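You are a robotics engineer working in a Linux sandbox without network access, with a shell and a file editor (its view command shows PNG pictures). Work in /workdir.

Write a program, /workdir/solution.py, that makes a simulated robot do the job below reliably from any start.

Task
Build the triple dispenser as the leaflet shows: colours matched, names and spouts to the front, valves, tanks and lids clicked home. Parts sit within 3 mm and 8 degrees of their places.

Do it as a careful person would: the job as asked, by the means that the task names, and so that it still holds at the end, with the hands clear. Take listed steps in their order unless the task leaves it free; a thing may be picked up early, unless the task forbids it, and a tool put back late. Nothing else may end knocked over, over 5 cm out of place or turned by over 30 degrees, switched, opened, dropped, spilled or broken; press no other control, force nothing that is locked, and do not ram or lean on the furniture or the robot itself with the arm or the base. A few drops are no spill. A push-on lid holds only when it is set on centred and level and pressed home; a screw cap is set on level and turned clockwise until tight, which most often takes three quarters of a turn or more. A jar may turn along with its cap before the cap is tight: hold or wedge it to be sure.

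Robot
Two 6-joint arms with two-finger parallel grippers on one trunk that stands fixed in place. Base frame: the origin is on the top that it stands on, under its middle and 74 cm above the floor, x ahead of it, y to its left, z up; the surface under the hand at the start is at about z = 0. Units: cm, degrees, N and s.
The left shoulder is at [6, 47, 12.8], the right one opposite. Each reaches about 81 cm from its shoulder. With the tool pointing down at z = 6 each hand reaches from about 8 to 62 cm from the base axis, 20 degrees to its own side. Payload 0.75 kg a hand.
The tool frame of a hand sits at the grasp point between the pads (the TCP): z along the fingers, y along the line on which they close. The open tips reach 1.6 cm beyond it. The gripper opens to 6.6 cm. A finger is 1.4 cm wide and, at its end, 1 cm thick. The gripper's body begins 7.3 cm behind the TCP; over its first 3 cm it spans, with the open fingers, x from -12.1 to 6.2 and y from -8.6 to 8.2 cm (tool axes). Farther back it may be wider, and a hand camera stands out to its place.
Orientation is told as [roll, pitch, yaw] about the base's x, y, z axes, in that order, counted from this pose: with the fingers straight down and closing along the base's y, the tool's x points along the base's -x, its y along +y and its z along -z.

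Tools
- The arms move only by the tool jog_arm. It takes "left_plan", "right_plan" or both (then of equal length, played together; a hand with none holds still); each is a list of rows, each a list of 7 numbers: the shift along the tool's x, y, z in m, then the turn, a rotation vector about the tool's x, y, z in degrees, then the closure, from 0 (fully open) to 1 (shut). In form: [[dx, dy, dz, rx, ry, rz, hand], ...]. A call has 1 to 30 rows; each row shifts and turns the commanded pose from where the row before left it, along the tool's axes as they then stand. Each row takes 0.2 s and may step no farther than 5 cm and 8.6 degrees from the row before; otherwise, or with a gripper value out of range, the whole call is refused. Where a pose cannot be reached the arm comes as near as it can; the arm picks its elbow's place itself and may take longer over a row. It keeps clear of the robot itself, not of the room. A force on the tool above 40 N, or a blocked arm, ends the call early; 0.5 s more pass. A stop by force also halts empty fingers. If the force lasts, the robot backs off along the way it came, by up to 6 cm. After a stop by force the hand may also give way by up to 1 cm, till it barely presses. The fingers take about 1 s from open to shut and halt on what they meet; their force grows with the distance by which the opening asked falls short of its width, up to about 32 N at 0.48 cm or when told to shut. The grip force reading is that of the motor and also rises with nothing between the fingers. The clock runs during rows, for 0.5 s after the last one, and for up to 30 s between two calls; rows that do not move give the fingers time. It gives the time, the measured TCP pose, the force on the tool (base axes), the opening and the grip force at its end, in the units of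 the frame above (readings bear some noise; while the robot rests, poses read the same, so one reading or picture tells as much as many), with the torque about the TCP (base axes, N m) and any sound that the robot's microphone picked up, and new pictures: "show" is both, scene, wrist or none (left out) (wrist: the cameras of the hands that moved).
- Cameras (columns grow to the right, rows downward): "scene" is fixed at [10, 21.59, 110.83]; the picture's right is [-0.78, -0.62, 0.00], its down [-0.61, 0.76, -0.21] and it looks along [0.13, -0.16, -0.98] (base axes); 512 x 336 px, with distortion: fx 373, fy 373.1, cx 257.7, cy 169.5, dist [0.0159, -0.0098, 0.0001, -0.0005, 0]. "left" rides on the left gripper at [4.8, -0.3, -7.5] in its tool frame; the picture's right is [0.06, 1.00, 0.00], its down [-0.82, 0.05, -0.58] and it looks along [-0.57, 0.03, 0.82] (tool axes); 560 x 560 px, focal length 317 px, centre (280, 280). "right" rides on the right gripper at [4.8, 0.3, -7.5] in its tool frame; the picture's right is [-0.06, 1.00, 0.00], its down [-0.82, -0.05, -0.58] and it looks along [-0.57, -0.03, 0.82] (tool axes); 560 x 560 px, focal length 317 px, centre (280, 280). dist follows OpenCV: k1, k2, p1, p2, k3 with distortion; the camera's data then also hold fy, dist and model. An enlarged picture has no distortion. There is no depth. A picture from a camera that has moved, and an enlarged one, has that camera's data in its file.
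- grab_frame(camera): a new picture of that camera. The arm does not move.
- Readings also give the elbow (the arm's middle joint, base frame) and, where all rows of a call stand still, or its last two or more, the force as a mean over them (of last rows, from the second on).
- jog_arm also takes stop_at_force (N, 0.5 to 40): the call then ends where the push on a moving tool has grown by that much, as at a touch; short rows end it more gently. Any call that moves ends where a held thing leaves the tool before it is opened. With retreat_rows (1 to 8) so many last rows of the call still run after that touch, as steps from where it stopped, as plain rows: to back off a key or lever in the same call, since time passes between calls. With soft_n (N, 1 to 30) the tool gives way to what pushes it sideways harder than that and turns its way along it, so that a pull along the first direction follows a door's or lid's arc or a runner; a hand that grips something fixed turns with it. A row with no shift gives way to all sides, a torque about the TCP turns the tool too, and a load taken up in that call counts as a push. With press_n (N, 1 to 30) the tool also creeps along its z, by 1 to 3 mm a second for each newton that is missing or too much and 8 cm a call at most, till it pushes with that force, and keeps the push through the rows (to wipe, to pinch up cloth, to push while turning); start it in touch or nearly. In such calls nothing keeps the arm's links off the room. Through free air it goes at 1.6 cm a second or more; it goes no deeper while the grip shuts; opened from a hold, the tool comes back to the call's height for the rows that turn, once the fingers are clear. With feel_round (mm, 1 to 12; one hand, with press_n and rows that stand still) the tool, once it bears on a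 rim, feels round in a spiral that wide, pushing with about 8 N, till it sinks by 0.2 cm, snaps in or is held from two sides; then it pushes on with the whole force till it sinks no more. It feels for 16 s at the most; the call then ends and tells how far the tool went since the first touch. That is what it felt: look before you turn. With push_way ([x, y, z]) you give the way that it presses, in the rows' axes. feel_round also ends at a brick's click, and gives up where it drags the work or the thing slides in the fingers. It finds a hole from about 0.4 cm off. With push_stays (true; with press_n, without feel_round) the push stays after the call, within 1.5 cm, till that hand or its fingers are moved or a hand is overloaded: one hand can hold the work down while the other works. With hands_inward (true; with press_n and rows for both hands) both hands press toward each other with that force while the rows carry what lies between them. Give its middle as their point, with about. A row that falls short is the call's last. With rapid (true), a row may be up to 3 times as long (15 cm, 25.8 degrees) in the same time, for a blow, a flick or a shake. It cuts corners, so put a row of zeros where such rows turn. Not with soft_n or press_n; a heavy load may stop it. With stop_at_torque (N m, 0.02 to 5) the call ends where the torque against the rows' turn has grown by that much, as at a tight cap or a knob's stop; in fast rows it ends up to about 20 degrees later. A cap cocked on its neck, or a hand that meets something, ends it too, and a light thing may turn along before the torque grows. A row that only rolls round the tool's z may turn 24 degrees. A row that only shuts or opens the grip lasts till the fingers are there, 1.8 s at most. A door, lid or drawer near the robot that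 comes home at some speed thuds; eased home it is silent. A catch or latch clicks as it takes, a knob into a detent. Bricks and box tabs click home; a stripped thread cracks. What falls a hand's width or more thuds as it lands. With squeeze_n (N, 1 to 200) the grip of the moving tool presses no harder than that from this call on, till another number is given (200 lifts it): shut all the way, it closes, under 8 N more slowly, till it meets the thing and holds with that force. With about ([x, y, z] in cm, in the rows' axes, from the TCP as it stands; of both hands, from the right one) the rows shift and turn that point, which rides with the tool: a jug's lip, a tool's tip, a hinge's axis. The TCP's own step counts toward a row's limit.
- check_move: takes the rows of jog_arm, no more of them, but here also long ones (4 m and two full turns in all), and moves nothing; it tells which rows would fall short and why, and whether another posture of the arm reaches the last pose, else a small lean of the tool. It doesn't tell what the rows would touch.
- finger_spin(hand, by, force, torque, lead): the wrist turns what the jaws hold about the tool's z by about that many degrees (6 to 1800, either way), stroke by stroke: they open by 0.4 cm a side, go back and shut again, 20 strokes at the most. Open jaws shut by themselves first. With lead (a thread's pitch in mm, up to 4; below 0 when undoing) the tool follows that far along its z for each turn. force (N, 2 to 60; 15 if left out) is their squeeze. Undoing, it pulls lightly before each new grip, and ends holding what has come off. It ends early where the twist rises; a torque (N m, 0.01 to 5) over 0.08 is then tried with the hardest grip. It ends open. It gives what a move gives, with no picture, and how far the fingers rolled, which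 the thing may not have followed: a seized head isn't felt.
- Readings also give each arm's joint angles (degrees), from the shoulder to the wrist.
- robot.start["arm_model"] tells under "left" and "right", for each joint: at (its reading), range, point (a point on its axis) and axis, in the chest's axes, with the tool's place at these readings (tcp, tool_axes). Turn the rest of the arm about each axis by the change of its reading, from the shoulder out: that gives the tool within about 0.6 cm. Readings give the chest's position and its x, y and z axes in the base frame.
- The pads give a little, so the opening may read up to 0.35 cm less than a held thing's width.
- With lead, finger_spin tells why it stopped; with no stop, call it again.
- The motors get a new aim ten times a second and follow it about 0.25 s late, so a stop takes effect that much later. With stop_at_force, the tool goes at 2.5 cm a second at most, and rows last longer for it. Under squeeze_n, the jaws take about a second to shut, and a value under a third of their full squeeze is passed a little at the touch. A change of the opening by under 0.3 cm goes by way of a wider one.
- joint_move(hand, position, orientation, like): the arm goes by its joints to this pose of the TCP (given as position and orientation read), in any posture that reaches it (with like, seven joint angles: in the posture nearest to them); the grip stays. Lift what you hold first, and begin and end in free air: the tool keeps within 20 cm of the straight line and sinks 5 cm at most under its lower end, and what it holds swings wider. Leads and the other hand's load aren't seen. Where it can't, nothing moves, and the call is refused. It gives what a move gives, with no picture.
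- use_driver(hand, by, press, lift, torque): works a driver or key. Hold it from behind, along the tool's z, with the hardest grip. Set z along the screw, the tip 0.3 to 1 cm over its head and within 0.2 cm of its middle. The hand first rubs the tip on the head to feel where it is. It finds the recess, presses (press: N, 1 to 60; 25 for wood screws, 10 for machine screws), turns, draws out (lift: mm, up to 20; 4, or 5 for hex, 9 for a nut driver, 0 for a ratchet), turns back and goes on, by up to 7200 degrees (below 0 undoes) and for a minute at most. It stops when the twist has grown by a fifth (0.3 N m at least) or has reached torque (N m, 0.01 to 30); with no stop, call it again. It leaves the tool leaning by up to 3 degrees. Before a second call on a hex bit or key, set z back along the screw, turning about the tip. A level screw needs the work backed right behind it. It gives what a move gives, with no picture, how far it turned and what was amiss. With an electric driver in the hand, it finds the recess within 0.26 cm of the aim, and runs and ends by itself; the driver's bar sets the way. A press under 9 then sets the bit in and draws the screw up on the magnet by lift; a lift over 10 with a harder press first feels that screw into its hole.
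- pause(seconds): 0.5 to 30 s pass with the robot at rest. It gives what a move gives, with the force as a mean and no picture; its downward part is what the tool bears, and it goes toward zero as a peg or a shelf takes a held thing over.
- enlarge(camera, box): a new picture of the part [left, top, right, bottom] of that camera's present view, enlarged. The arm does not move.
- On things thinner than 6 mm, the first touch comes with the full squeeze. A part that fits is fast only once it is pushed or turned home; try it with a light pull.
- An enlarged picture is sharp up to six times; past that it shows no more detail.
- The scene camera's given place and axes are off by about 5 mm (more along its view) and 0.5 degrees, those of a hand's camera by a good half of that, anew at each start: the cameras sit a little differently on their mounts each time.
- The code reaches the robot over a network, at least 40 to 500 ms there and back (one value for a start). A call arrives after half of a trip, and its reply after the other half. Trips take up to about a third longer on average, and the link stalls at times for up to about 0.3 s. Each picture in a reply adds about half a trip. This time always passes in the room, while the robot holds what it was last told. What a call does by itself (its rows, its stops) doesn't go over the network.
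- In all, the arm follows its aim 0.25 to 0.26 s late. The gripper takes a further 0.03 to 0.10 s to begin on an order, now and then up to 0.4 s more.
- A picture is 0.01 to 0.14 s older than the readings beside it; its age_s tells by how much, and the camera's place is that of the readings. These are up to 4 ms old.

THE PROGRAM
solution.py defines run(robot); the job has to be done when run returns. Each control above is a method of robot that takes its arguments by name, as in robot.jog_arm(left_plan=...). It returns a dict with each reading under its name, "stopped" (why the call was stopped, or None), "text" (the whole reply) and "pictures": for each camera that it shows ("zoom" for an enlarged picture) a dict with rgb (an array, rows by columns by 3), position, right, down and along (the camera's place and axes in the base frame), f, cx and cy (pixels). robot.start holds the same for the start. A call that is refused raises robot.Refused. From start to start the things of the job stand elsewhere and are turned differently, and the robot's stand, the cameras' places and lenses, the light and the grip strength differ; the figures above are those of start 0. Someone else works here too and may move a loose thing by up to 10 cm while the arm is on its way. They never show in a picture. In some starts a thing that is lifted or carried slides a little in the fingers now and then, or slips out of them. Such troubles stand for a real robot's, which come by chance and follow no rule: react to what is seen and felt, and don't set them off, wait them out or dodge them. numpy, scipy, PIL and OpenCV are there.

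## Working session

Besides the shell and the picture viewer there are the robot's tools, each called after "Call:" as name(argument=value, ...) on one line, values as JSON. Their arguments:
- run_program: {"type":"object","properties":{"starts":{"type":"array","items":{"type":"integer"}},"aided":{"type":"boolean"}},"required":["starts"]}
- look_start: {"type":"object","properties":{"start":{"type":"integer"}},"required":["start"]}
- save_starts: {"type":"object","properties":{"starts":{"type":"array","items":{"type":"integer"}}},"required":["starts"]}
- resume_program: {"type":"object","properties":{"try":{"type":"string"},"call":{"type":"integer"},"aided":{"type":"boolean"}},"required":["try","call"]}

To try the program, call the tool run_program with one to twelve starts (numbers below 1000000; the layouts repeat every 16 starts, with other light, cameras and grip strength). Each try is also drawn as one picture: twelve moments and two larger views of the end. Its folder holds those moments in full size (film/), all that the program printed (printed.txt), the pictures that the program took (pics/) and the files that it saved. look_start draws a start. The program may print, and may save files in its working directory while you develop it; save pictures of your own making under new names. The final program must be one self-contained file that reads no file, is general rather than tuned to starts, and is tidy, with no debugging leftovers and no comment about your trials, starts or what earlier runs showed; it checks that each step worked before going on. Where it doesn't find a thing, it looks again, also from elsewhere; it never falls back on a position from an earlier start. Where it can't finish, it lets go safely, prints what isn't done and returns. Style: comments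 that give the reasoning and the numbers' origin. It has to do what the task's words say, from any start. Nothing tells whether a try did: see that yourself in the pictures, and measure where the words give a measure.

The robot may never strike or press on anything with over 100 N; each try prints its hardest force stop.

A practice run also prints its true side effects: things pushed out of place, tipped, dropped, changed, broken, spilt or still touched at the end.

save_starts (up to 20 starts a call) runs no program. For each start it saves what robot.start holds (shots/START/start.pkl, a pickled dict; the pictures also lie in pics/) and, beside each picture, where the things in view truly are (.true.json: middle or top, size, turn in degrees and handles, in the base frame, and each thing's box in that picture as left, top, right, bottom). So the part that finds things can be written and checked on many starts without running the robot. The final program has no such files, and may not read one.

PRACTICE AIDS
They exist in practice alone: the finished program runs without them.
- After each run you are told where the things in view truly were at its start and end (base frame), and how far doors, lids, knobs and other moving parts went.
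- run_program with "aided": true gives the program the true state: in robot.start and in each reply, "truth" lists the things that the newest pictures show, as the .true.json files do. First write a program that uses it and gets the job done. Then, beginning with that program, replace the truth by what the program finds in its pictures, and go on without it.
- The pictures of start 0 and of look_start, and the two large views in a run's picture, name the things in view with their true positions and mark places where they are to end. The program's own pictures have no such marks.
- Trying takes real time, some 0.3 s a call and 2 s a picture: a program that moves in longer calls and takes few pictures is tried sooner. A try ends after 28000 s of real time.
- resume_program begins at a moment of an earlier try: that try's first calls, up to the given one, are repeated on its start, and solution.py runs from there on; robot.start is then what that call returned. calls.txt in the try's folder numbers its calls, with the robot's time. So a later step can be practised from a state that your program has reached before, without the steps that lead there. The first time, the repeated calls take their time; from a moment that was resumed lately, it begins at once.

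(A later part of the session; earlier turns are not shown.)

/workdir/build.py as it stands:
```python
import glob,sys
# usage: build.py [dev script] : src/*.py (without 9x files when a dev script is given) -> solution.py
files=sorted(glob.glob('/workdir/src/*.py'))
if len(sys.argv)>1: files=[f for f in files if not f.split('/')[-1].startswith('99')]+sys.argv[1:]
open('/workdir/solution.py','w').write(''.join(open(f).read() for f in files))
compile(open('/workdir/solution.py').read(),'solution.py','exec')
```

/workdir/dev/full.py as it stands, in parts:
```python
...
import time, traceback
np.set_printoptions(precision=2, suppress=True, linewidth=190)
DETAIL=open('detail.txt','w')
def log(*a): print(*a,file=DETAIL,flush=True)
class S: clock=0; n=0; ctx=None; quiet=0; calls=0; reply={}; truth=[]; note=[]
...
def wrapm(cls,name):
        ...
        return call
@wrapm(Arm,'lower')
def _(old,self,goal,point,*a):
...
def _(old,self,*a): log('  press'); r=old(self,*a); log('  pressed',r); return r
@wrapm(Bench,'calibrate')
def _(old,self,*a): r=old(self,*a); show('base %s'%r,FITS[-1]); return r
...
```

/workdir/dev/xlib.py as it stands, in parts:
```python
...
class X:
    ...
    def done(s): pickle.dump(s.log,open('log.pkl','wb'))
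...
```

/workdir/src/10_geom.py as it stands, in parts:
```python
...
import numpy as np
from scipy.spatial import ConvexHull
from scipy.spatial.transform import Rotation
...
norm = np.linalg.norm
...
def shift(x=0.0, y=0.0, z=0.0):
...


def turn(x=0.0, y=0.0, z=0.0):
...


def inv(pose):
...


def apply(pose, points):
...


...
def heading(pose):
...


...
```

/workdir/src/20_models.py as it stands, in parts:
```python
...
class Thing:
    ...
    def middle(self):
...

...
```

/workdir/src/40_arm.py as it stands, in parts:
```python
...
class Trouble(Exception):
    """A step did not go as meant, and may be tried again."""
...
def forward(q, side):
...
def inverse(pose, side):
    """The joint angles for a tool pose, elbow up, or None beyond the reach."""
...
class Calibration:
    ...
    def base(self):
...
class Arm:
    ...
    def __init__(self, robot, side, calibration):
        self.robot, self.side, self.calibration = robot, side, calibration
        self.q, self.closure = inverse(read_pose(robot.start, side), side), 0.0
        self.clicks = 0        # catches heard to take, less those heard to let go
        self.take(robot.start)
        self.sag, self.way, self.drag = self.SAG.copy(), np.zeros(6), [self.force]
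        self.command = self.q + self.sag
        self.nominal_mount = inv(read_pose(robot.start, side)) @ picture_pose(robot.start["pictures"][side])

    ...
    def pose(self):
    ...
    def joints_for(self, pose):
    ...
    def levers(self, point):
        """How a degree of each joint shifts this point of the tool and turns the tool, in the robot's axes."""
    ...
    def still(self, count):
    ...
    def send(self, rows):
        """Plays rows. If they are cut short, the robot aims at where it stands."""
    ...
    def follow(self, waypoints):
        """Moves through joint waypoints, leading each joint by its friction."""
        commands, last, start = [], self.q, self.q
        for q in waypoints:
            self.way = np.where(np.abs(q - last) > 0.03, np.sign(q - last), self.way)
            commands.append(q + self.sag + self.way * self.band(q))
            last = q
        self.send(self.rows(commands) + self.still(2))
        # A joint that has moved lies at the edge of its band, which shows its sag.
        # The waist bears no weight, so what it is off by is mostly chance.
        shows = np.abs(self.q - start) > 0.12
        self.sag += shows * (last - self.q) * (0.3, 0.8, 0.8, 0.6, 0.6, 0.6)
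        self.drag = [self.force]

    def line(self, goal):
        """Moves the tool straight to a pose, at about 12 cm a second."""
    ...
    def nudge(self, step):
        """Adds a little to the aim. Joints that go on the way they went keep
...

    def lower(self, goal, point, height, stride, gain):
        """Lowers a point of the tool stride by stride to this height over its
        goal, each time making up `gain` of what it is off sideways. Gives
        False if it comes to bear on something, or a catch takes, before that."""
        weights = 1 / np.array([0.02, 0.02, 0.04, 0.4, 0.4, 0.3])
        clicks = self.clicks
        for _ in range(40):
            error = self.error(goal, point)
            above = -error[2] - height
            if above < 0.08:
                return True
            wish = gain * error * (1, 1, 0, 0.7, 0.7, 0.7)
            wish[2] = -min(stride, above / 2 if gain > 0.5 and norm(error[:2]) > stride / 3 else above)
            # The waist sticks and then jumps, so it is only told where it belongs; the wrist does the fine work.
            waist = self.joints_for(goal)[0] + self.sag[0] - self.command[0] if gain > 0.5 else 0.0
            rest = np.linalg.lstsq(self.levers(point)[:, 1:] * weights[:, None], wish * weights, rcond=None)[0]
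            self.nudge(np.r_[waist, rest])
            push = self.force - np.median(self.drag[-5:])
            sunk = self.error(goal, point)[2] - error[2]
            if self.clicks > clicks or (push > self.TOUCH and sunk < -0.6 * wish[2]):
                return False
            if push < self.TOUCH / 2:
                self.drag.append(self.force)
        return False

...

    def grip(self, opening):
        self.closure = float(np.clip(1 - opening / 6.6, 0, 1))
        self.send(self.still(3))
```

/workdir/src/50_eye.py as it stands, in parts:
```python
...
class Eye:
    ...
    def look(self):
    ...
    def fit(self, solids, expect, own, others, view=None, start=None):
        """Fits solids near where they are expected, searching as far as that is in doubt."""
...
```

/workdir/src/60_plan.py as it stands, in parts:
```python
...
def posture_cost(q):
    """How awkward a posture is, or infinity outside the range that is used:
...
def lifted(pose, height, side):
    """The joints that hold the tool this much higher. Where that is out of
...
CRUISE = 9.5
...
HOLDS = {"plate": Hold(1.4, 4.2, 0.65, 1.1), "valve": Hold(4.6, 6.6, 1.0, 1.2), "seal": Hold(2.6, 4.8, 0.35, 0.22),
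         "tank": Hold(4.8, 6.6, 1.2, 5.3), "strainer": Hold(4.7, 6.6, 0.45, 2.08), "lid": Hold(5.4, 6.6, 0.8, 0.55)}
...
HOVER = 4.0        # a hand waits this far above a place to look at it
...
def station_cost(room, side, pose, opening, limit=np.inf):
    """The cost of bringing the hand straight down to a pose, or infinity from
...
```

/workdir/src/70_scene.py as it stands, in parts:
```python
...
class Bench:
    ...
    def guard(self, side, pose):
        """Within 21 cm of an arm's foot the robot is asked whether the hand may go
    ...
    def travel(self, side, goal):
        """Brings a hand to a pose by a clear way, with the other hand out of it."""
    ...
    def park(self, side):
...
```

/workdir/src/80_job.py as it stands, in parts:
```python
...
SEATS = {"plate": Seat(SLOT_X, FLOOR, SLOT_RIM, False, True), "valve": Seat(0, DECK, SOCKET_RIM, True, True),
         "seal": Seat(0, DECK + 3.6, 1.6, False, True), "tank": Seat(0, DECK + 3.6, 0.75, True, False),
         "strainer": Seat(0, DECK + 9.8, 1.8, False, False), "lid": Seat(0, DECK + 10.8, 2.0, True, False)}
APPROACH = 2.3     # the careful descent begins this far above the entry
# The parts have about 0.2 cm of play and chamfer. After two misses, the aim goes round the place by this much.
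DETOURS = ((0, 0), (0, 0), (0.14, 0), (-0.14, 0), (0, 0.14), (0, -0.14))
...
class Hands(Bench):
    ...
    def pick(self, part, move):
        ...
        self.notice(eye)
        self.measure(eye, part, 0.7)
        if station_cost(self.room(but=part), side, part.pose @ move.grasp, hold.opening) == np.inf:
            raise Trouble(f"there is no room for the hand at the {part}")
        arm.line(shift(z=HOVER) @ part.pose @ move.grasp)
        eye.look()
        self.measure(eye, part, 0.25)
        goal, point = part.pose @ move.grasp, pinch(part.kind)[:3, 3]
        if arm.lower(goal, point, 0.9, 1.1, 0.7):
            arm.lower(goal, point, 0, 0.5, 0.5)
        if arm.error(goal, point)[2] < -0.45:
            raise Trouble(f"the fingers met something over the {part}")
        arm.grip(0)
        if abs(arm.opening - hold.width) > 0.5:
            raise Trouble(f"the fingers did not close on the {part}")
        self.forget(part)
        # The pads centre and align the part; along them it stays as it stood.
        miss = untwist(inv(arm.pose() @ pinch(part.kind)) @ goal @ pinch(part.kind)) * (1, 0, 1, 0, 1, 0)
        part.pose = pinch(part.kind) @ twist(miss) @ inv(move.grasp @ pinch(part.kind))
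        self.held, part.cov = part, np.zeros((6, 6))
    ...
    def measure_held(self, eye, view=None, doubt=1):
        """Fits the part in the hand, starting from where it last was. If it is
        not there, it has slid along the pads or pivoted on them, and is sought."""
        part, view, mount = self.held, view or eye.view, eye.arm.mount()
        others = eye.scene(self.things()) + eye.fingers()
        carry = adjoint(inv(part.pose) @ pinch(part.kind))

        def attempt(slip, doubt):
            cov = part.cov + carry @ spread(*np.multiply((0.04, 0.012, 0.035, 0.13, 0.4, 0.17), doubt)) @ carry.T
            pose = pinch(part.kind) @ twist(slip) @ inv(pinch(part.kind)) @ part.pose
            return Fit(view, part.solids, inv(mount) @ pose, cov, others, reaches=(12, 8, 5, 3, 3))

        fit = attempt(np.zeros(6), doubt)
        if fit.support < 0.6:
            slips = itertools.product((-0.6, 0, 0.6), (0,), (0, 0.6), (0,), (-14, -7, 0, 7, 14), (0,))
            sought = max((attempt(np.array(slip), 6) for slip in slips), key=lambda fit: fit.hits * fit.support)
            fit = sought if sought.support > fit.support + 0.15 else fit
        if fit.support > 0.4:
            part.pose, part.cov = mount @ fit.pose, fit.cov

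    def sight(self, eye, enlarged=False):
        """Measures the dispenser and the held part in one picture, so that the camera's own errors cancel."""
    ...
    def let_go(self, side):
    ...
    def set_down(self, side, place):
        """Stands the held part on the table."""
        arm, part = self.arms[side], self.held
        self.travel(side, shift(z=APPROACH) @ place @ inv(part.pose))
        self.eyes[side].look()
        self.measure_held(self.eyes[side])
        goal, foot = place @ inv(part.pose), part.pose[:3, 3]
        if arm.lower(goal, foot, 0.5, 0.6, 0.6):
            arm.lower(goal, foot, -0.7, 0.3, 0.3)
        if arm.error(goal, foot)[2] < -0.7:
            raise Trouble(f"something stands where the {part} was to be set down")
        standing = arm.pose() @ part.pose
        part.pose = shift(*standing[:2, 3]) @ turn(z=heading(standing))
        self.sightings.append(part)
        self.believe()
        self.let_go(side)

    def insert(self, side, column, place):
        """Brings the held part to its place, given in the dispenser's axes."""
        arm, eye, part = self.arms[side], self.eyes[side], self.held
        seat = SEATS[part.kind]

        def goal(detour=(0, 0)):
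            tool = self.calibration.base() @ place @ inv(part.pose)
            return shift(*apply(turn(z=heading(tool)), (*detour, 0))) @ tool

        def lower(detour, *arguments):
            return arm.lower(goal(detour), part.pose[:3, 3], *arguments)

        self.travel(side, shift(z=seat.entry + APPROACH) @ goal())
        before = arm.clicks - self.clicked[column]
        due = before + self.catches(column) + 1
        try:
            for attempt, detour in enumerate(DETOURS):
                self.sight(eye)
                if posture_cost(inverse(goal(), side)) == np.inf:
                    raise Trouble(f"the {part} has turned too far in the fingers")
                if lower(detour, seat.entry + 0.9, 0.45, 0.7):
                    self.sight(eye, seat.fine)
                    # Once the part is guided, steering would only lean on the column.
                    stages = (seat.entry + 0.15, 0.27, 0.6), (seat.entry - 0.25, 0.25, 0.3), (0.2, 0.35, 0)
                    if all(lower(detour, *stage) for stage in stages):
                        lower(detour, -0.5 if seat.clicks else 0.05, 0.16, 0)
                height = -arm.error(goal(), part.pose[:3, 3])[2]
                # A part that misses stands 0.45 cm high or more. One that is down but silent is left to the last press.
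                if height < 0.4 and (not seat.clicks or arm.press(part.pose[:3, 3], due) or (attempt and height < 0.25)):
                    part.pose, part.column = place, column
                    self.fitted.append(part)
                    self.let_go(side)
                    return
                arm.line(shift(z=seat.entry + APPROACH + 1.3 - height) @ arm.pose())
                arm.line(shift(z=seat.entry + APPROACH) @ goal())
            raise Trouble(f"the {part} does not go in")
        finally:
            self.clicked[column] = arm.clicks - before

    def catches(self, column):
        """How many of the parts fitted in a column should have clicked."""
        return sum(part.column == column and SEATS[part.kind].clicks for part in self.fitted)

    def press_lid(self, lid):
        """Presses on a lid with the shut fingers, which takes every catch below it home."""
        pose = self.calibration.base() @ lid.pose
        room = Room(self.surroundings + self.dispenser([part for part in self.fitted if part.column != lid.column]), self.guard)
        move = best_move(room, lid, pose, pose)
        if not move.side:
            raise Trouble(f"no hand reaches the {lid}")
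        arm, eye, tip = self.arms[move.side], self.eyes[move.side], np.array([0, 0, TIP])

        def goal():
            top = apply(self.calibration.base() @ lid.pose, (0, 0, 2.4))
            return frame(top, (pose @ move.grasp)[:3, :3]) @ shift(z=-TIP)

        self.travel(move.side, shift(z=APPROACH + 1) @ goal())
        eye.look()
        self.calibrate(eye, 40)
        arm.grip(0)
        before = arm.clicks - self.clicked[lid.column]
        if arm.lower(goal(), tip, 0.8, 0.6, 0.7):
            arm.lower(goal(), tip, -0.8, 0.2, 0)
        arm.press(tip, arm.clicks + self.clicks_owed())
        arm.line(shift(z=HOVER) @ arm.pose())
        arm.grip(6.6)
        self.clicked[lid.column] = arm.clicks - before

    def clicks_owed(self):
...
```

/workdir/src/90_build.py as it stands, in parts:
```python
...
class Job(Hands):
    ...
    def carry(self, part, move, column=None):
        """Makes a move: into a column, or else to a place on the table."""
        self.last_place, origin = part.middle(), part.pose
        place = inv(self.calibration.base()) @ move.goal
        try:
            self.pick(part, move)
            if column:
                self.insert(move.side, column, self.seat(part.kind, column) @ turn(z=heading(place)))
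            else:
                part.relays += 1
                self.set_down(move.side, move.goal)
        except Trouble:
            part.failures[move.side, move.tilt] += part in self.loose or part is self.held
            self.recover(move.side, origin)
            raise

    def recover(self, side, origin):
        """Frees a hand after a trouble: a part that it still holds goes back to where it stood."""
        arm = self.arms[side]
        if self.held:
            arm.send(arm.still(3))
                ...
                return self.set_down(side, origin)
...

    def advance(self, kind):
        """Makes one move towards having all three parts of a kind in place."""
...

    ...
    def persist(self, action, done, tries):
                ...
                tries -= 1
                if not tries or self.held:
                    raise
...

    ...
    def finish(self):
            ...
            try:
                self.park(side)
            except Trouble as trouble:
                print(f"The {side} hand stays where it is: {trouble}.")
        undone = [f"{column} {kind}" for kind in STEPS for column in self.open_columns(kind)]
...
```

View /workdir/v/a.png

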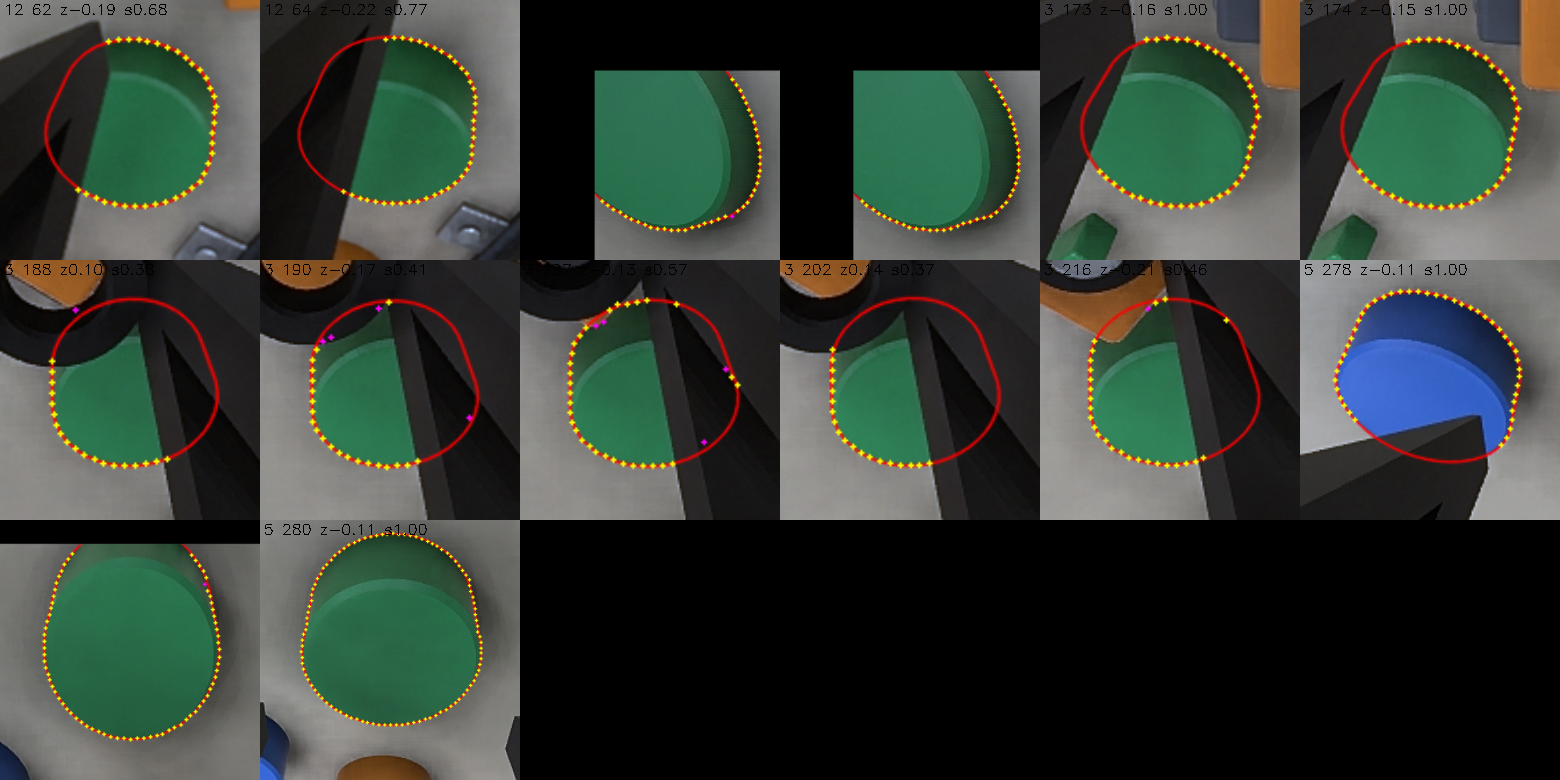

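```bash
cd /workdir && cat > ed.py <<'E'
def sub(f,a,b):
    f='/workdir/'+f; s=open(f).read(); assert s.count(a)==1,(f,s.count(a),a); open(f,'w').write(s.replace(a,b))
def between(f,a,b,new):
    f='/workdir/'+f; s=open(f).read(); assert s.count(a)==1,(f,s.count(a),a); i=s.index(a); j=s.index(b,i) if b else len(s); open(f,'w').write(s[:i]+new+s[j:])
E
python3 - <<'E'
from ed import *
sub('src/10_geom.py','from scipy.spatial import ConvexHull','from scipy.optimize import lsq_linear\nfrom scipy.spatial import ConvexHull')
f='src/40_arm.py'
sub(f,"self.sag, self.way, self.drag = self.SAG.copy(), np.zeros(6), [self.force]","self.sag, self.way = self.SAG.copy(), np.zeros(6)\n        self.drag = self.force      # what friction alone shows as an upward force on the way down")
sub(f,"        self.drag = [self.force]\n","")
between(f,"    def lower(self, goal","    def grip(self",'''    def height(self, goal, point):
        return -self.error(goal, point)[2]

    def sinking(self, point):
        """The joint steps for a centimetre straight down."""
        return np.linalg.lstsq(self.levers(point), (0, 0, -1, 0, 0, 0), rcond=None)[0]

    def steering(self, goal, point, down, gain):
        """The joint steps that lower a point of the tool and make up `gain` of
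        what else it is off. Shoulder and elbow stick for long once they turn
        back, so they are only hurried or held back, and the wrist does the rest."""
        plain, weights = down * self.sinking(point), 1 / np.array([0.02, 0.02, 0.2, 0.4, 0.4, 0.3])
        wish = gain * self.error(goal, point) * (1, 1, 0, 0.7, 0.7, 0.7)
        most = np.r_[0.6 * np.abs(plain[1:3]) + 1e-3, np.full(3, np.inf)]
        return plain + np.r_[0, lsq_linear(self.levers(point)[:, 1:] * weights[:, None], wish * weights, (-most, most)).x]

    def approach(self, goal, point, height):
        """Homes in on a goal while coming down through free air to this height
        over it. Strides of about 0.8 cm are long enough to break every joint loose."""
        for count in range(10):
            above = self.height(goal, point) - height
            if above < 0.2:
                return
            step = self.steering(goal, point, above / np.ceil(above / 0.95), 0.75)
            # The waist sticks and then jumps, so it is only told where it belongs.
            step[0] = self.joints_for(goal)[0] + self.sag[0] - self.command[0]
            self.nudge(step)
            if count and self.force > self.drag + 3 * self.TOUCH:
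                break
            self.drag = max(self.drag, self.force) if count else self.force
        raise Trouble(f"the {self.side} hand met something on its way down")

    def lower(self, goal, point, height, stride, gain=0.0):
        """Goes on down after an approach. Gives False if the tool comes to bear
        on something, or a catch takes, before it is at this height."""
        clicks, aim = self.clicks, self.height(goal, point)
        for _ in range(20):
            before = self.height(goal, point)
            if before < height + 0.08:
                return True
            down = min(stride, before - height)
            self.nudge(self.steering(goal, point, down, gain))
            aim, after = aim - down, self.height(goal, point)
            push = self.force - self.drag
            if self.clicks > clicks or push > self.TOUCH * (1 if before - after < 0.6 * down else 3):
                # While the arm is held up, the soft wrist goes on and pushes sideways; that is taken back.
                self.nudge(min(aim - after, 0) * self.sinking(point))
                break
        return False

    def press(self, point, done, most):
        """Pushes straight down at a point of the tool, ever harder up to `most`
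        newtons, until done(). The push is given as joint torques: an aim below
        the work would wind up the wrist and lever the column over."""
        per_newton, lead = -np.degrees(self.levers(point)[2]) / self.STIFFNESS, self.command - self.q
        if not done():
            for _ in range(0, most, 4):
                self.nudge(4 * per_newton)
                if done():
                    break
            self.nudge(self.q + lead - self.command)
        return done()

''')

f='src/80_job.py'
sub(f,"APPROACH = 2.3 ","APPROACH = 3.3 ")
sub(f,"# The parts have about 0.2 cm of play and chamfer.","# Play and chamfer catch a part that is up to 0.17 cm off.")
sub(f,'''        if arm.lower(goal, point, 0.9, 1.1, 0.7):
            arm.lower(goal, point, 0, 0.5, 0.5)
        if arm.error(goal, point)[2] < -0.45:
''','''        arm.approach(goal, point, 0.6)
        arm.lower(goal, point, 0.05, 0.6, 0.6)
        if arm.height(goal, point) > 0.45:
''')
sub(f,"fit = sought if sought.support > fit.support + 0.15 else fit","fit = sought if sought.support > 0.7 and sought.hits > fit.hits else fit")
sub(f,'''        if arm.lower(goal, foot, 0.5, 0.6, 0.6):
            arm.lower(goal, foot, -0.7, 0.3, 0.3)
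        if arm.error(goal, foot)[2] < -0.7:
''','''        arm.approach(goal, foot, 0.9)
        arm.lower(goal, foot, -0.7, 0.35, 0.3)
        if arm.height(goal, foot) > 0.7:
''')
between(f,"    def insert(self","    def catches(self",'''    def insert(self, side, column, place):
        """Brings the held part to its place, given in the dispenser's axes."""
        arm, eye, part = self.arms[side], self.eyes[side], self.held
        seat = SEATS[part.kind]

        def aim(detour=(0, 0)):
            """The tool's pose that seats the part, and the part's foot on the tool."""
            tool = self.calibration.base() @ place @ inv(part.pose)
            return shift(*apply(turn(z=heading(tool)), (*detour, 0))) @ tool, part.pose[:3, 3]

        def height():
            return arm.height(*aim())

        def start_over():
            arm.line(shift(z=seat.entry + APPROACH + 1.3 - height()) @ arm.pose())
            arm.line(shift(z=seat.entry + APPROACH) @ aim()[0])

        def descend(detour):
            arm.approach(*aim(detour), seat.entry + 1)
            self.sight(eye, seat.fine)
            # Once the part is guided, steering would only lean on the column.
            free = arm.lower(*aim(detour), seat.entry - 0.1, 0.37, 0.6) and arm.lower(*aim(), 0.2, 0.4)
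            stuck = height()
            if not free and stuck > 0.35 and arm.clicks < due + (not seat.clicks) - 1 + seat.clicks:
                # On a chamfer it takes about 10 N to slide the part, and the wrist with it, into line.
                free = arm.press(aim()[1], lambda: height() < stuck - 0.15, 12) and arm.lower(*aim(), 0.2, 0.4)
            if free:
                arm.lower(*aim(), -0.5 if seat.clicks else 0.05, 0.2)

        self.travel(side, shift(z=seat.entry + APPROACH) @ aim()[0])
        before = arm.clicks - self.clicked[column]
        due = before + self.catches(column) + 1
        try:
            for attempt, detour in enumerate(DETOURS):
                self.sight(eye)
                if posture_cost(inverse(aim()[0], side)) == np.inf:
                    raise Trouble(f"the {part} has turned too far in the fingers")
                error = arm.error(*aim())
                if norm(error[:2]) > 0.45 or norm(error[3:]) > 2:
                    start_over()
                    self.sight(eye)
                descend(detour)
                # A part that misses stands 0.5 cm high or more. One that is down but silent is left to the last press.
                if height() < 0.4 and (not seat.clicks or arm.press(aim()[1], lambda: arm.clicks >= due, 20)
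                                       or (attempt and height() < 0.25)):
                    part.pose, part.column = place, column
                    self.fitted.append(part)
                    self.let_go(side)
                    return
                start_over()
            raise Trouble(f"the {part} does not go in")
        finally:
            self.clicked[column] = arm.clicks - before

''')
sub(f," and arm.clicks < due + (not seat.clicks) - 1 + seat.clicks:"," and arm.clicks < due:")
sub(f,'''        if arm.lower(goal(), tip, 0.8, 0.6, 0.7):
            arm.lower(goal(), tip, -0.8, 0.2, 0)
        arm.press(tip, arm.clicks + self.clicks_owed())
''','''        arm.approach(goal(), tip, 1)
        arm.lower(goal(), tip, -0.8, 0.25)
        arm.press(tip, lambda: self.clicks_owed() <= 0, 20)
''')
sub(f,"shift(z=APPROACH + 1) @ goal())\n        eye.look()","shift(z=APPROACH) @ goal())\n        eye.look()")

f='src/90_build.py'
between(f,"    def recover(self","    def advance(self",'''    def recover(self, side):
        """Frees a hand after a trouble: a part that it still holds is stood on the table."""
        arm = self.arms[side]
        if self.held:
            arm.send(arm.still(3))
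            if abs(arm.opening - HOLDS[self.held.kind].width) < 0.6:
                return self.put_aside(side)
            self.last_place, self.held = arm.pose()[:3, 3] * (1, 1, 0), None
        arm.grip(6.6)
        if arm.pose()[2, 3] < CRUISE:
            arm.line(forward(lifted(arm.pose(), HOVER + 2, side), side))

    def put_aside(self, side):
        """Stands the held part on a free spot near where it came from. If that
        fails three times, it is lowered until it bears on whatever is below."""
        arm, part, room = self.arms[side], self.held, self.room()
        spots = (shift(*self.last_place[:2]) @ turn(z=bearing) @ shift(x=distance) @ turn(z=yaw)
                 for distance in range(0, 25, 4) for bearing in range(0, 360, 45 if distance else 360) for yaw in range(0, 360, 45))
        tried = []
        for spot in spots:
            tool = spot @ inv(part.pose)
            if (len(tried) < 3 and all(norm(spot[:2, 3] - other) > 3 for other in tried)
                    and room.distance(apply(spot, part.corners)) > 0.8
                    and station_cost(room, side, tool, HOLDS[part.kind].opening, 4) + self.guard(side, tool) < 4):
                tried.append(spot[:2, 3])
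                try:
                    return self.set_down(side, spot)
                except Trouble as trouble:
                    print(f"Trying another spot: {trouble}.")
        foot = part.pose[:3, 3]
        arm.lower(shift(z=-apply(arm.pose(), foot)[2]) @ arm.pose(), foot, -0.5, 1.2)
        self.let_go(side)

''')
sub(f,"self.last_place, origin = part.middle(), part.pose","self.last_place = part.middle()")
sub(f,"self.recover(move.side, origin)","self.recover(move.side)")
sub(f,"if not tries or self.held:","if not tries or self.held:")
sub(f,'''            try:
                self.park(side)
''','''            try:
                self.recover(side)
                self.park(side)
''')

f='dev/full.py'
between(f,"@wrapm(Arm,'lower')","@wrapm(Bench,'calibrate')",'''@wrapm(Arm,'approach')
def _(old,self,goal,point,*a):
    S.ctx=goal,point; log('  approach',a,'from',-self.error(goal,point)); old(self,goal,point,*a)
@wrapm(Arm,'lower')
def _(old,self,goal,point,*a):
    S.ctx=goal,point; log('  lower',np.round(a,2),'from',-self.error(goal,point),'drag %.1f'%self.drag); r=old(self,goal,point,*a)
    if not r: log('  blocked')
    return r
@wrapm(Arm,'nudge')
def _(old,self,step):
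    old(self,step); F=S.reply.get(self.side+'_mean force')
    log('    c%d'%(S.calls),-self.error(*S.ctx),'F',np.round(F,1),'step',step[:5])
@wrapm(Arm,'press')
def _(old,self,p,d,most):
    log('  press',most); r=old(self,p,d,most); log('  pressed',r)
    if most<20: S.note.append('wedge%d'%r)
    return r
''')
sub(f,"np.set_printoptions(precision=2, suppress=True, linewidth=190)","np.set_printoptions(precision=2, suppress=True, linewidth=190, floatmode='fixed')")
E
python3 build.py dev/full.py && python3 -c "import solution"
```

```text
(no output)
```

Call:
run_program(starts=[9,12,0,5], aided=true)

```text
start 9: the program crashed; ended at 594 s after 382 calls; force stops 2, the hardest at 48 N; side effects: none; picture: runs/020_start9/film.png
truly, at the start (base frame, cm): name plate middle [12.8, -19.1, 1.2], turned 150.0 degrees; rubber seal middle [25.1, 43.2, 0.5], turned -89.0 degrees; strainer middle [23.0, -6.3, 1.5], turned 94.0 degrees; name plate middle [14.9, 11.2, 1.2], turned 158.0 degrees; rubber seal middle [37.8, 20.8, 0.5], turned -171.0 degrees; strainer middle [25.0, -24.3, 1.5], turned 62.0 degrees; name plate middle [51.0, -26.4, 1.2], turned 9.0 degrees; rubber seal middle [53.1, 44.7, 0.5], turned -74.0 degrees; strainer middle [42.0, 10.0, 1.5], turned -102.0 degrees; dosing valve middle [28.5, 54.3, 2.6], turned 157.0 degrees; dispenser tank middle [52.1, 38.6, 4.0], turned -4.0 degrees; tank lid middle [41.5, -30.6, 1.2], turned -176.0 degrees; dosing valve middle [17.6, 36.0, 2.6], turned -80.0 degrees; dispenser tank middle [40.4, 49.9, 4.0], turned -109.0 degrees; tank lid middle [41.0, -4.8, 1.2], turned -107.0 degrees; dosing valve middle [28.2, 36.2, 2.6], turned -57.0 degrees
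truly, at the end (base frame, cm): name plate middle [22.3, 23.5, 1.8], turned -90.0 degrees; rubber seal middle [25.1, 43.2, 0.5], turned -89.0 degrees; strainer middle [23.0, -6.3, 1.5], turned 94.0 degrees; name plate middle [22.3, 15.0, 1.8], turned -90.0 degrees; rubber seal middle [37.8, 20.8, 0.5], turned -171.0 degrees; strainer middle [25.0, -24.3, 1.5], turned 62.0 degrees; name plate middle [22.3, 6.5, 1.8], turned -90.0 degrees; rubber seal middle [53.1, 44.7, 0.5], turned -74.0 degrees; strainer middle [42.0, 10.0, 1.5], turned -102.0 degrees; dosing valve middle [28.5, 54.3, 2.6], turned 157.0 degrees; dispenser tank middle [52.1, 38.6, 4.0], turned -4.0 degrees; tank lid middle [41.5, -30.6, 1.2], turned -176.0 degrees; dosing valve middle [17.6, 36.0, 2.6], turned -80.0 degrees; dispenser tank middle [40.4, 49.9, 4.0], turned -109.0 degrees; tank lid middle [41.0, -4.8, 1.2], turned -107.0 degrees; dosing valve middle [30.2, 6.5, 5.4], turned -90.0 degrees
  File "solution.py", line 1778, in persist
    action()
    ~~~~~~^^
  File "solution.py", line 1794, in <lambda>
    self.persist(lambda: self.advance(kind), lambda: not self.open_columns(kind), 8)
                         ~~~~~~~~~~~~^^^^^^
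  File "solution.py", line 1758, in advance
    self.carry(part, move, column)
    ~~~~~~~~~~^^^^^^^^^^^^^^^^^^^^
  File "solution.py", line 1830, in <lambda>
    old=getattr(cls,name); setattr(cls,name,lambda self,*a,**k: f(old,self,*a,**k))
                                                                ~^^^^^^^^^^^^^^^^^
  File "solution.py", line 1887, in _
    try: old(self,part,move,column)
         ~~~^^^^^^^^^^^^^^^^^^^^^^^
  File "solution.py", line 1703, in carry
    self.pick(part, move)
    ~~~~~~~~~^^^^^^^^^^^^
  File "solution.py", line 1468, in pick
    arm.approach(goal, point, 0.6)
    ~~~~~~~~~~~~^^^^^^^^^^^^^^^^^^
  File "solution.py", line 1830, in <lambda>
    old=getattr(cls,name); setattr(cls,name,lambda self,*a,**k: f(old,self,*a,**k))
                                                                ~^^^^^^^^^^^^^^^^^
  File "solution.py", line 1849, in _
    S.ctx=goal,point; log('  approach',a,'from',-self.error(goal,point)); old(self,goal,point,*a)
                                                                          ~~~^^^^^^^^^^^^^^^^^^^^
  File "solution.py", line 710, in approach
    self.nudge(step)
    ~~~~~~~~~~^^^^^^
  File "solution.py", line 1830, in <lambda>
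    old=getattr(cls,name); setattr(cls,name,lambda self,*a,**k: f(old,self,*a,**k))
                                                                ~^^^^^^^^^^^^^^^^^
  File "solution.py", line 1858, in _
    log('    c%d'%(S.calls),-self.error(*S.ctx),'F',np.round(F,1),'step',step[:5])
                                                    ~~~~~~~~^^^^^
    return _wrapfunc(a, 'round', decimals=decimals, out=out)
    return _wrapit(obj, method, *args, **kwds)
    result = getattr(arr, method)(*args, **kwds)
TypeError: unsupported operand type(s) for *: 'NoneType' and 'float'

start 12: the program crashed; ended at 336 s after 213 calls; force stops 0; side effects: none; picture: runs/020_start12/film.png
truly, at the start (base frame, cm): name plate middle [17.5, 3.0, 1.2], turned -28.0 degrees; rubber seal middle [25.0, 48.5, 0.5], turned 35.0 degrees; strainer middle [50.3, 24.6, 1.5], turned -146.0 degrees; name plate middle [54.1, -11.5, 1.2], turned -109.0 degrees; rubber seal middle [43.5, 23.2, 0.5], turned -110.0 degrees; strainer middle [45.4, 1.8, 1.5], turned -66.0 degrees; name plate middle [23.6, -10.6, 1.2], turned -144.0 degrees; rubber seal middle [21.0, 21.3, 0.5], turned -178.0 degrees; strainer middle [35.1, -21.1, 1.5], turned -72.0 degrees; dosing valve middle [21.7, 37.0, 2.6], turned -4.0 degrees; dispenser tank middle [57.3, 36.2, 4.0], turned -86.0 degrees; tank lid middle [50.7, -29.9, 1.2], turned -25.0 degrees; dosing valve middle [30.9, 30.5, 2.6], turned -103.0 degrees; dispenser tank middle [54.5, 47.3, 4.0], turned -63.0 degrees; tank lid middle [31.9, -9.7, 1.2], turned -67.0 degrees; dosing valve middle [30.3, 39.6, 2.6], turned -79.0 degrees
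truly, at the end (base frame, cm): name plate middle [27.3, 18.5, 1.8], turned -90.0 degrees; rubber seal middle [25.0, 48.5, 0.5], turned 35.0 degrees; strainer middle [50.3, 24.6, 1.5], turned -146.0 degrees; name plate middle [27.3, 10.0, 1.8], turned -90.0 degrees; rubber seal middle [43.5, 23.2, 0.5], turned -110.0 degrees; strainer middle [45.4, 1.8, 1.5], turned -66.0 degrees; name plate middle [27.3, 1.5, 1.8], turned -90.0 degrees; rubber seal middle [21.0, 21.3, 0.5], turned -178.0 degrees; strainer middle [35.1, -21.1, 1.5], turned -72.0 degrees; dosing valve middle [21.7, 37.0, 2.6], turned -4.0 degrees; dispenser tank middle [57.3, 36.2, 4.0], turned -86.0 degrees; tank lid middle [50.7, -29.9, 1.2], turned -25.0 degrees; dosing valve middle [35.2, 10.0, 5.4], turned -90.0 degrees; dispenser tank middle [54.5, 47.3, 4.0], turned -63.0 degrees; tank lid middle [31.9, -9.7, 1.2], turned -67.0 degrees; dosing valve middle [35.2, 1.5, 5.4], turned -90.0 degrees
  File "solution.py", line 1778, in persist
    action()
    ~~~~~~^^
  File "solution.py", line 1794, in <lambda>
    self.persist(lambda: self.advance(kind), lambda: not self.open_columns(kind), 8)
                         ~~~~~~~~~~~~^^^^^^
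  File "solution.py", line 1758, in advance
    self.carry(part, move, column)
    ~~~~~~~~~~^^^^^^^^^^^^^^^^^^^^
  File "solution.py", line 1830, in <lambda>
    old=getattr(cls,name); setattr(cls,name,lambda self,*a,**k: f(old,self,*a,**k))
                                                                ~^^^^^^^^^^^^^^^^^
  File "solution.py", line 1887, in _
    try: old(self,part,move,column)
         ~~~^^^^^^^^^^^^^^^^^^^^^^^
  File "solution.py", line 1703, in carry
    self.pick(part, move)
    ~~~~~~~~~^^^^^^^^^^^^
  File "solution.py", line 1468, in pick
    arm.approach(goal, point, 0.6)
    ~~~~~~~~~~~~^^^^^^^^^^^^^^^^^^
  File "solution.py", line 1830, in <lambda>
    old=getattr(cls,name); setattr(cls,name,lambda self,*a,**k: f(old,self,*a,**k))
                                                                ~^^^^^^^^^^^^^^^^^
  File "solution.py", line 1849, in _
    S.ctx=goal,point; log('  approach',a,'from',-self.error(goal,point)); old(self,goal,point,*a)
                                                                          ~~~^^^^^^^^^^^^^^^^^^^^
  File "solution.py", line 710, in approach
    self.nudge(step)
    ~~~~~~~~~~^^^^^^
  File "solution.py", line 1830, in <lambda>
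    old=getattr(cls,name); setattr(cls,name,lambda self,*a,**k: f(old,self,*a,**k))
                                                                ~^^^^^^^^^^^^^^^^^
  File "solution.py", line 1858, in _
    log('    c%d'%(S.calls),-self.error(*S.ctx),'F',np.round(F,1),'step',step[:5])
                                                    ~~~~~~~~^^^^^
    return _wrapfunc(a, 'round', decimals=decimals, out=out)
    return _wrapit(obj, method, *args, **kwds)
    result = getattr(arr, method)(*args, **kwds)
TypeError: unsupported operand type(s) for *: 'NoneType' and 'float'

start 0: the program ran to its end; ended at 264 s after 113 calls; force stops 0; side effects: none; picture: runs/020_start0/film.png
truly, at the start (base frame, cm): name plate middle [15.7, -16.6, 1.2], turned 131.0 degrees; rubber seal middle [16.5, 18.6, 0.5], turned 110.0 degrees; strainer middle [23.8, 10.5, 1.5], turned 38.0 degrees; name plate middle [49.2, -20.2, 1.2], turned -143.0 degrees; rubber seal middle [49.0, 7.9, 0.5], turned -74.0 degrees; strainer middle [49.9, -0.7, 1.5], turned -83.0 degrees; name plate middle [52.6, -6.6, 1.2], turned -10.0 degrees; rubber seal middle [32.6, 40.7, 0.5], turned -85.0 degrees; strainer middle [38.5, -18.6, 1.5], turned -115.0 degrees; dosing valve middle [31.1, 49.5, 2.6], turned 72.0 degrees; dispenser tank middle [40.4, 32.2, 4.0], turned -92.0 degrees; tank lid middle [38.9, -28.6, 1.2], turned 55.0 degrees; dosing valve middle [30.9, 30.4, 2.6], turned -95.0 degrees; dispenser tank middle [51.8, 42.2, 4.0], turned -171.0 degrees; tank lid middle [41.2, -9.5, 1.2], turned -82.0 degrees; dosing valve middle [40.6, 40.3, 2.6], turned -96.0 degrees
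truly, at the end (base frame, cm): name plate middle [27.3, 18.5, 1.8], turned -90.0 degrees; rubber seal middle [16.5, 18.6, 0.5], turned 110.0 degrees; strainer middle [23.8, 10.5, 1.5], turned 38.0 degrees; name plate middle [49.2, -20.2, 1.2], turned -143.0 degrees; rubber seal middle [49.0, 7.9, 0.5], turned -74.0 degrees; strainer middle [49.9, -0.7, 1.5], turned -83.0 degrees; name plate middle [52.6, -6.6, 1.2], turned -10.0 degrees; rubber seal middle [32.6, 40.7, 0.5], turned -85.0 degrees; strainer middle [38.5, -18.6, 1.5], turned -115.0 degrees; dosing valve middle [31.1, 49.5, 2.6], turned 72.0 degrees; dispenser tank middle [40.4, 32.2, 4.0], turned -92.0 degrees; tank lid middle [38.9, -28.6, 1.2], turned 55.0 degrees; dosing valve middle [30.9, 30.4, 2.6], turned -95.0 degrees; dispenser tank middle [51.8, 42.2, 4.0], turned -171.0 degrees; tank lid middle [41.2, -9.5, 1.2], turned -82.0 degrees; dosing valve middle [40.6, 40.3, 2.6], turned -96.0 degrees
base [36.97 10.72 -0.07  1.47] n 18 least 15 fronts? 2 t 108.6
Trying again: there is no clear way.
blue plate l0 50s x1  s0.80 [(0.6, 0)]
Trying again: there is no room for the hand at the orange plate.
Trying again: no hand can bring the green plate to its place.
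Trying again: no hand can bring the green plate to its place.
Trying again: no hand can bring the green plate to its place.
Trying again: no hand can bring the green plate to its place.
Trying again: no hand can bring the green plate to its place.
Giving up: no hand can bring the green plate to its place.
Not done: green plate, orange plate, blue valve, green valve, orange valve, blue seal, green seal, orange seal, blue tank, green tank, orange tank, blue strainer, green strainer, orange strainer, blue lid, green lid, orange lid.
clicks {'blue': 0} cpu 84

start 5: the program crashed; ended at 1469 s after 889 calls; force stops 1, the hardest at 40 N; side effects: none; picture: runs/020_start5/film.png
truly, at the start (base frame, cm): name plate middle [14.1, -26.2, 1.2], turned -143.0 degrees; rubber seal middle [17.3, 15.7, 0.5], turned -140.0 degrees; strainer middle [17.5, -2.9, 1.5], turned -115.0 degrees; name plate middle [45.7, -29.6, 1.2], turned -103.0 degrees; rubber seal middle [50.7, 24.9, 0.5], turned -133.0 degrees; strainer middle [51.9, -5.5, 1.5], turned 165.0 degrees; name plate middle [54.3, -13.4, 1.2], turned 102.0 degrees; rubber seal middle [19.4, 24.3, 0.5], turned 120.0 degrees; strainer middle [60.3, -12.2, 1.5], turned -9.0 degrees; dosing valve middle [19.7, 40.0, 2.6], turned -124.0 degrees; dispenser tank middle [45.4, 39.7, 4.0], turned -64.0 degrees; tank lid middle [29.3, -22.6, 1.2], turned 87.0 degrees; dosing valve middle [30.4, 30.7, 2.6], turned -94.0 degrees; dispenser tank middle [51.0, 51.0, 4.0], turned -111.0 degrees; tank lid middle [32.2, -13.1, 1.2], turned -77.0 degrees; dosing valve middle [32.5, 44.5, 2.6], turned 21.0 degrees
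truly, at the end (base frame, cm): name plate middle [27.3, 18.5, 1.8], turned -90.0 degrees; strainer middle [36.4, 18.6, 14.1], turned -76.0 degrees; name plate middle [27.3, 10.0, 1.8], turned -90.0 degrees; name plate middle [27.3, 1.5, 1.8], turned -90.0 degrees; rubber seal middle [36.5, 1.5, 6.9], turned 119.0 degrees; dosing valve middle [35.1, 18.6, 5.4], turned -90.0 degrees; dispenser tank middle [36.4, 18.6, 10.4], turned -84.0 degrees; tank lid middle [29.3, -22.6, 1.2], turned 87.0 degrees; dosing valve middle [35.2, 10.0, 5.4], turned -89.0 degrees; dispenser tank middle [36.5, 10.1, 10.4], turned -169.0 degrees; tank lid middle [36.5, 10.1, 14.8], turned -35.0 degrees; dosing valve middle [35.2, 1.5, 5.4], turned -90.0 degrees; dispenser tank middle [41.6, -18.3, 4.0], turned -138.0 degrees; tank lid middle [41.6, -18.3, 8.4], turned 38.0 degrees
  File "solution.py", line 1778, in persist
    action()
    ~~~~~~^^
  File "solution.py", line 1794, in <lambda>
    self.persist(lambda: self.advance(kind), lambda: not self.open_columns(kind), 8)
                         ~~~~~~~~~~~~^^^^^^
  File "solution.py", line 1755, in advance
    return self.carry(part, relay)
           ~~~~~~~~~~^^^^^^^^^^^^^
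  File "solution.py", line 1830, in <lambda>
    old=getattr(cls,name); setattr(cls,name,lambda self,*a,**k: f(old,self,*a,**k))
                                                                ~^^^^^^^^^^^^^^^^^
  File "solution.py", line 1887, in _
    try: old(self,part,move,column)
         ~~~^^^^^^^^^^^^^^^^^^^^^^^
  File "solution.py", line 1703, in carry
    self.pick(part, move)
    ~~~~~~~~~^^^^^^^^^^^^
  File "solution.py", line 1468, in pick
    arm.approach(goal, point, 0.6)
    ~~~~~~~~~~~~^^^^^^^^^^^^^^^^^^
  File "solution.py", line 1830, in <lambda>
    old=getattr(cls,name); setattr(cls,name,lambda self,*a,**k: f(old,self,*a,**k))
                                                                ~^^^^^^^^^^^^^^^^^
  File "solution.py", line 1849, in _
    S.ctx=goal,point; log('  approach',a,'from',-self.error(goal,point)); old(self,goal,point,*a)
                                                                          ~~~^^^^^^^^^^^^^^^^^^^^
  File "solution.py", line 710, in approach
    self.nudge(step)
    ~~~~~~~~~~^^^^^^
  File "solution.py", line 1830, in <lambda>
    old=getattr(cls,name); setattr(cls,name,lambda self,*a,**k: f(old,self,*a,**k))
                                                                ~^^^^^^^^^^^^^^^^^
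  File "solution.py", line 1858, in _
    log('    c%d'%(S.calls),-self.error(*S.ctx),'F',np.round(F,1),'step',step[:5])
                                                    ~~~~~~~~^^^^^
    return _wrapfunc(a, 'round', decimals=decimals, out=out)
    return _wrapit(obj, method, *args, **kwds)
    result = getattr(arr, method)(*args, **kwds)
TypeError: unsupported operand type(s) for *: 'NoneType' and 'float'
```

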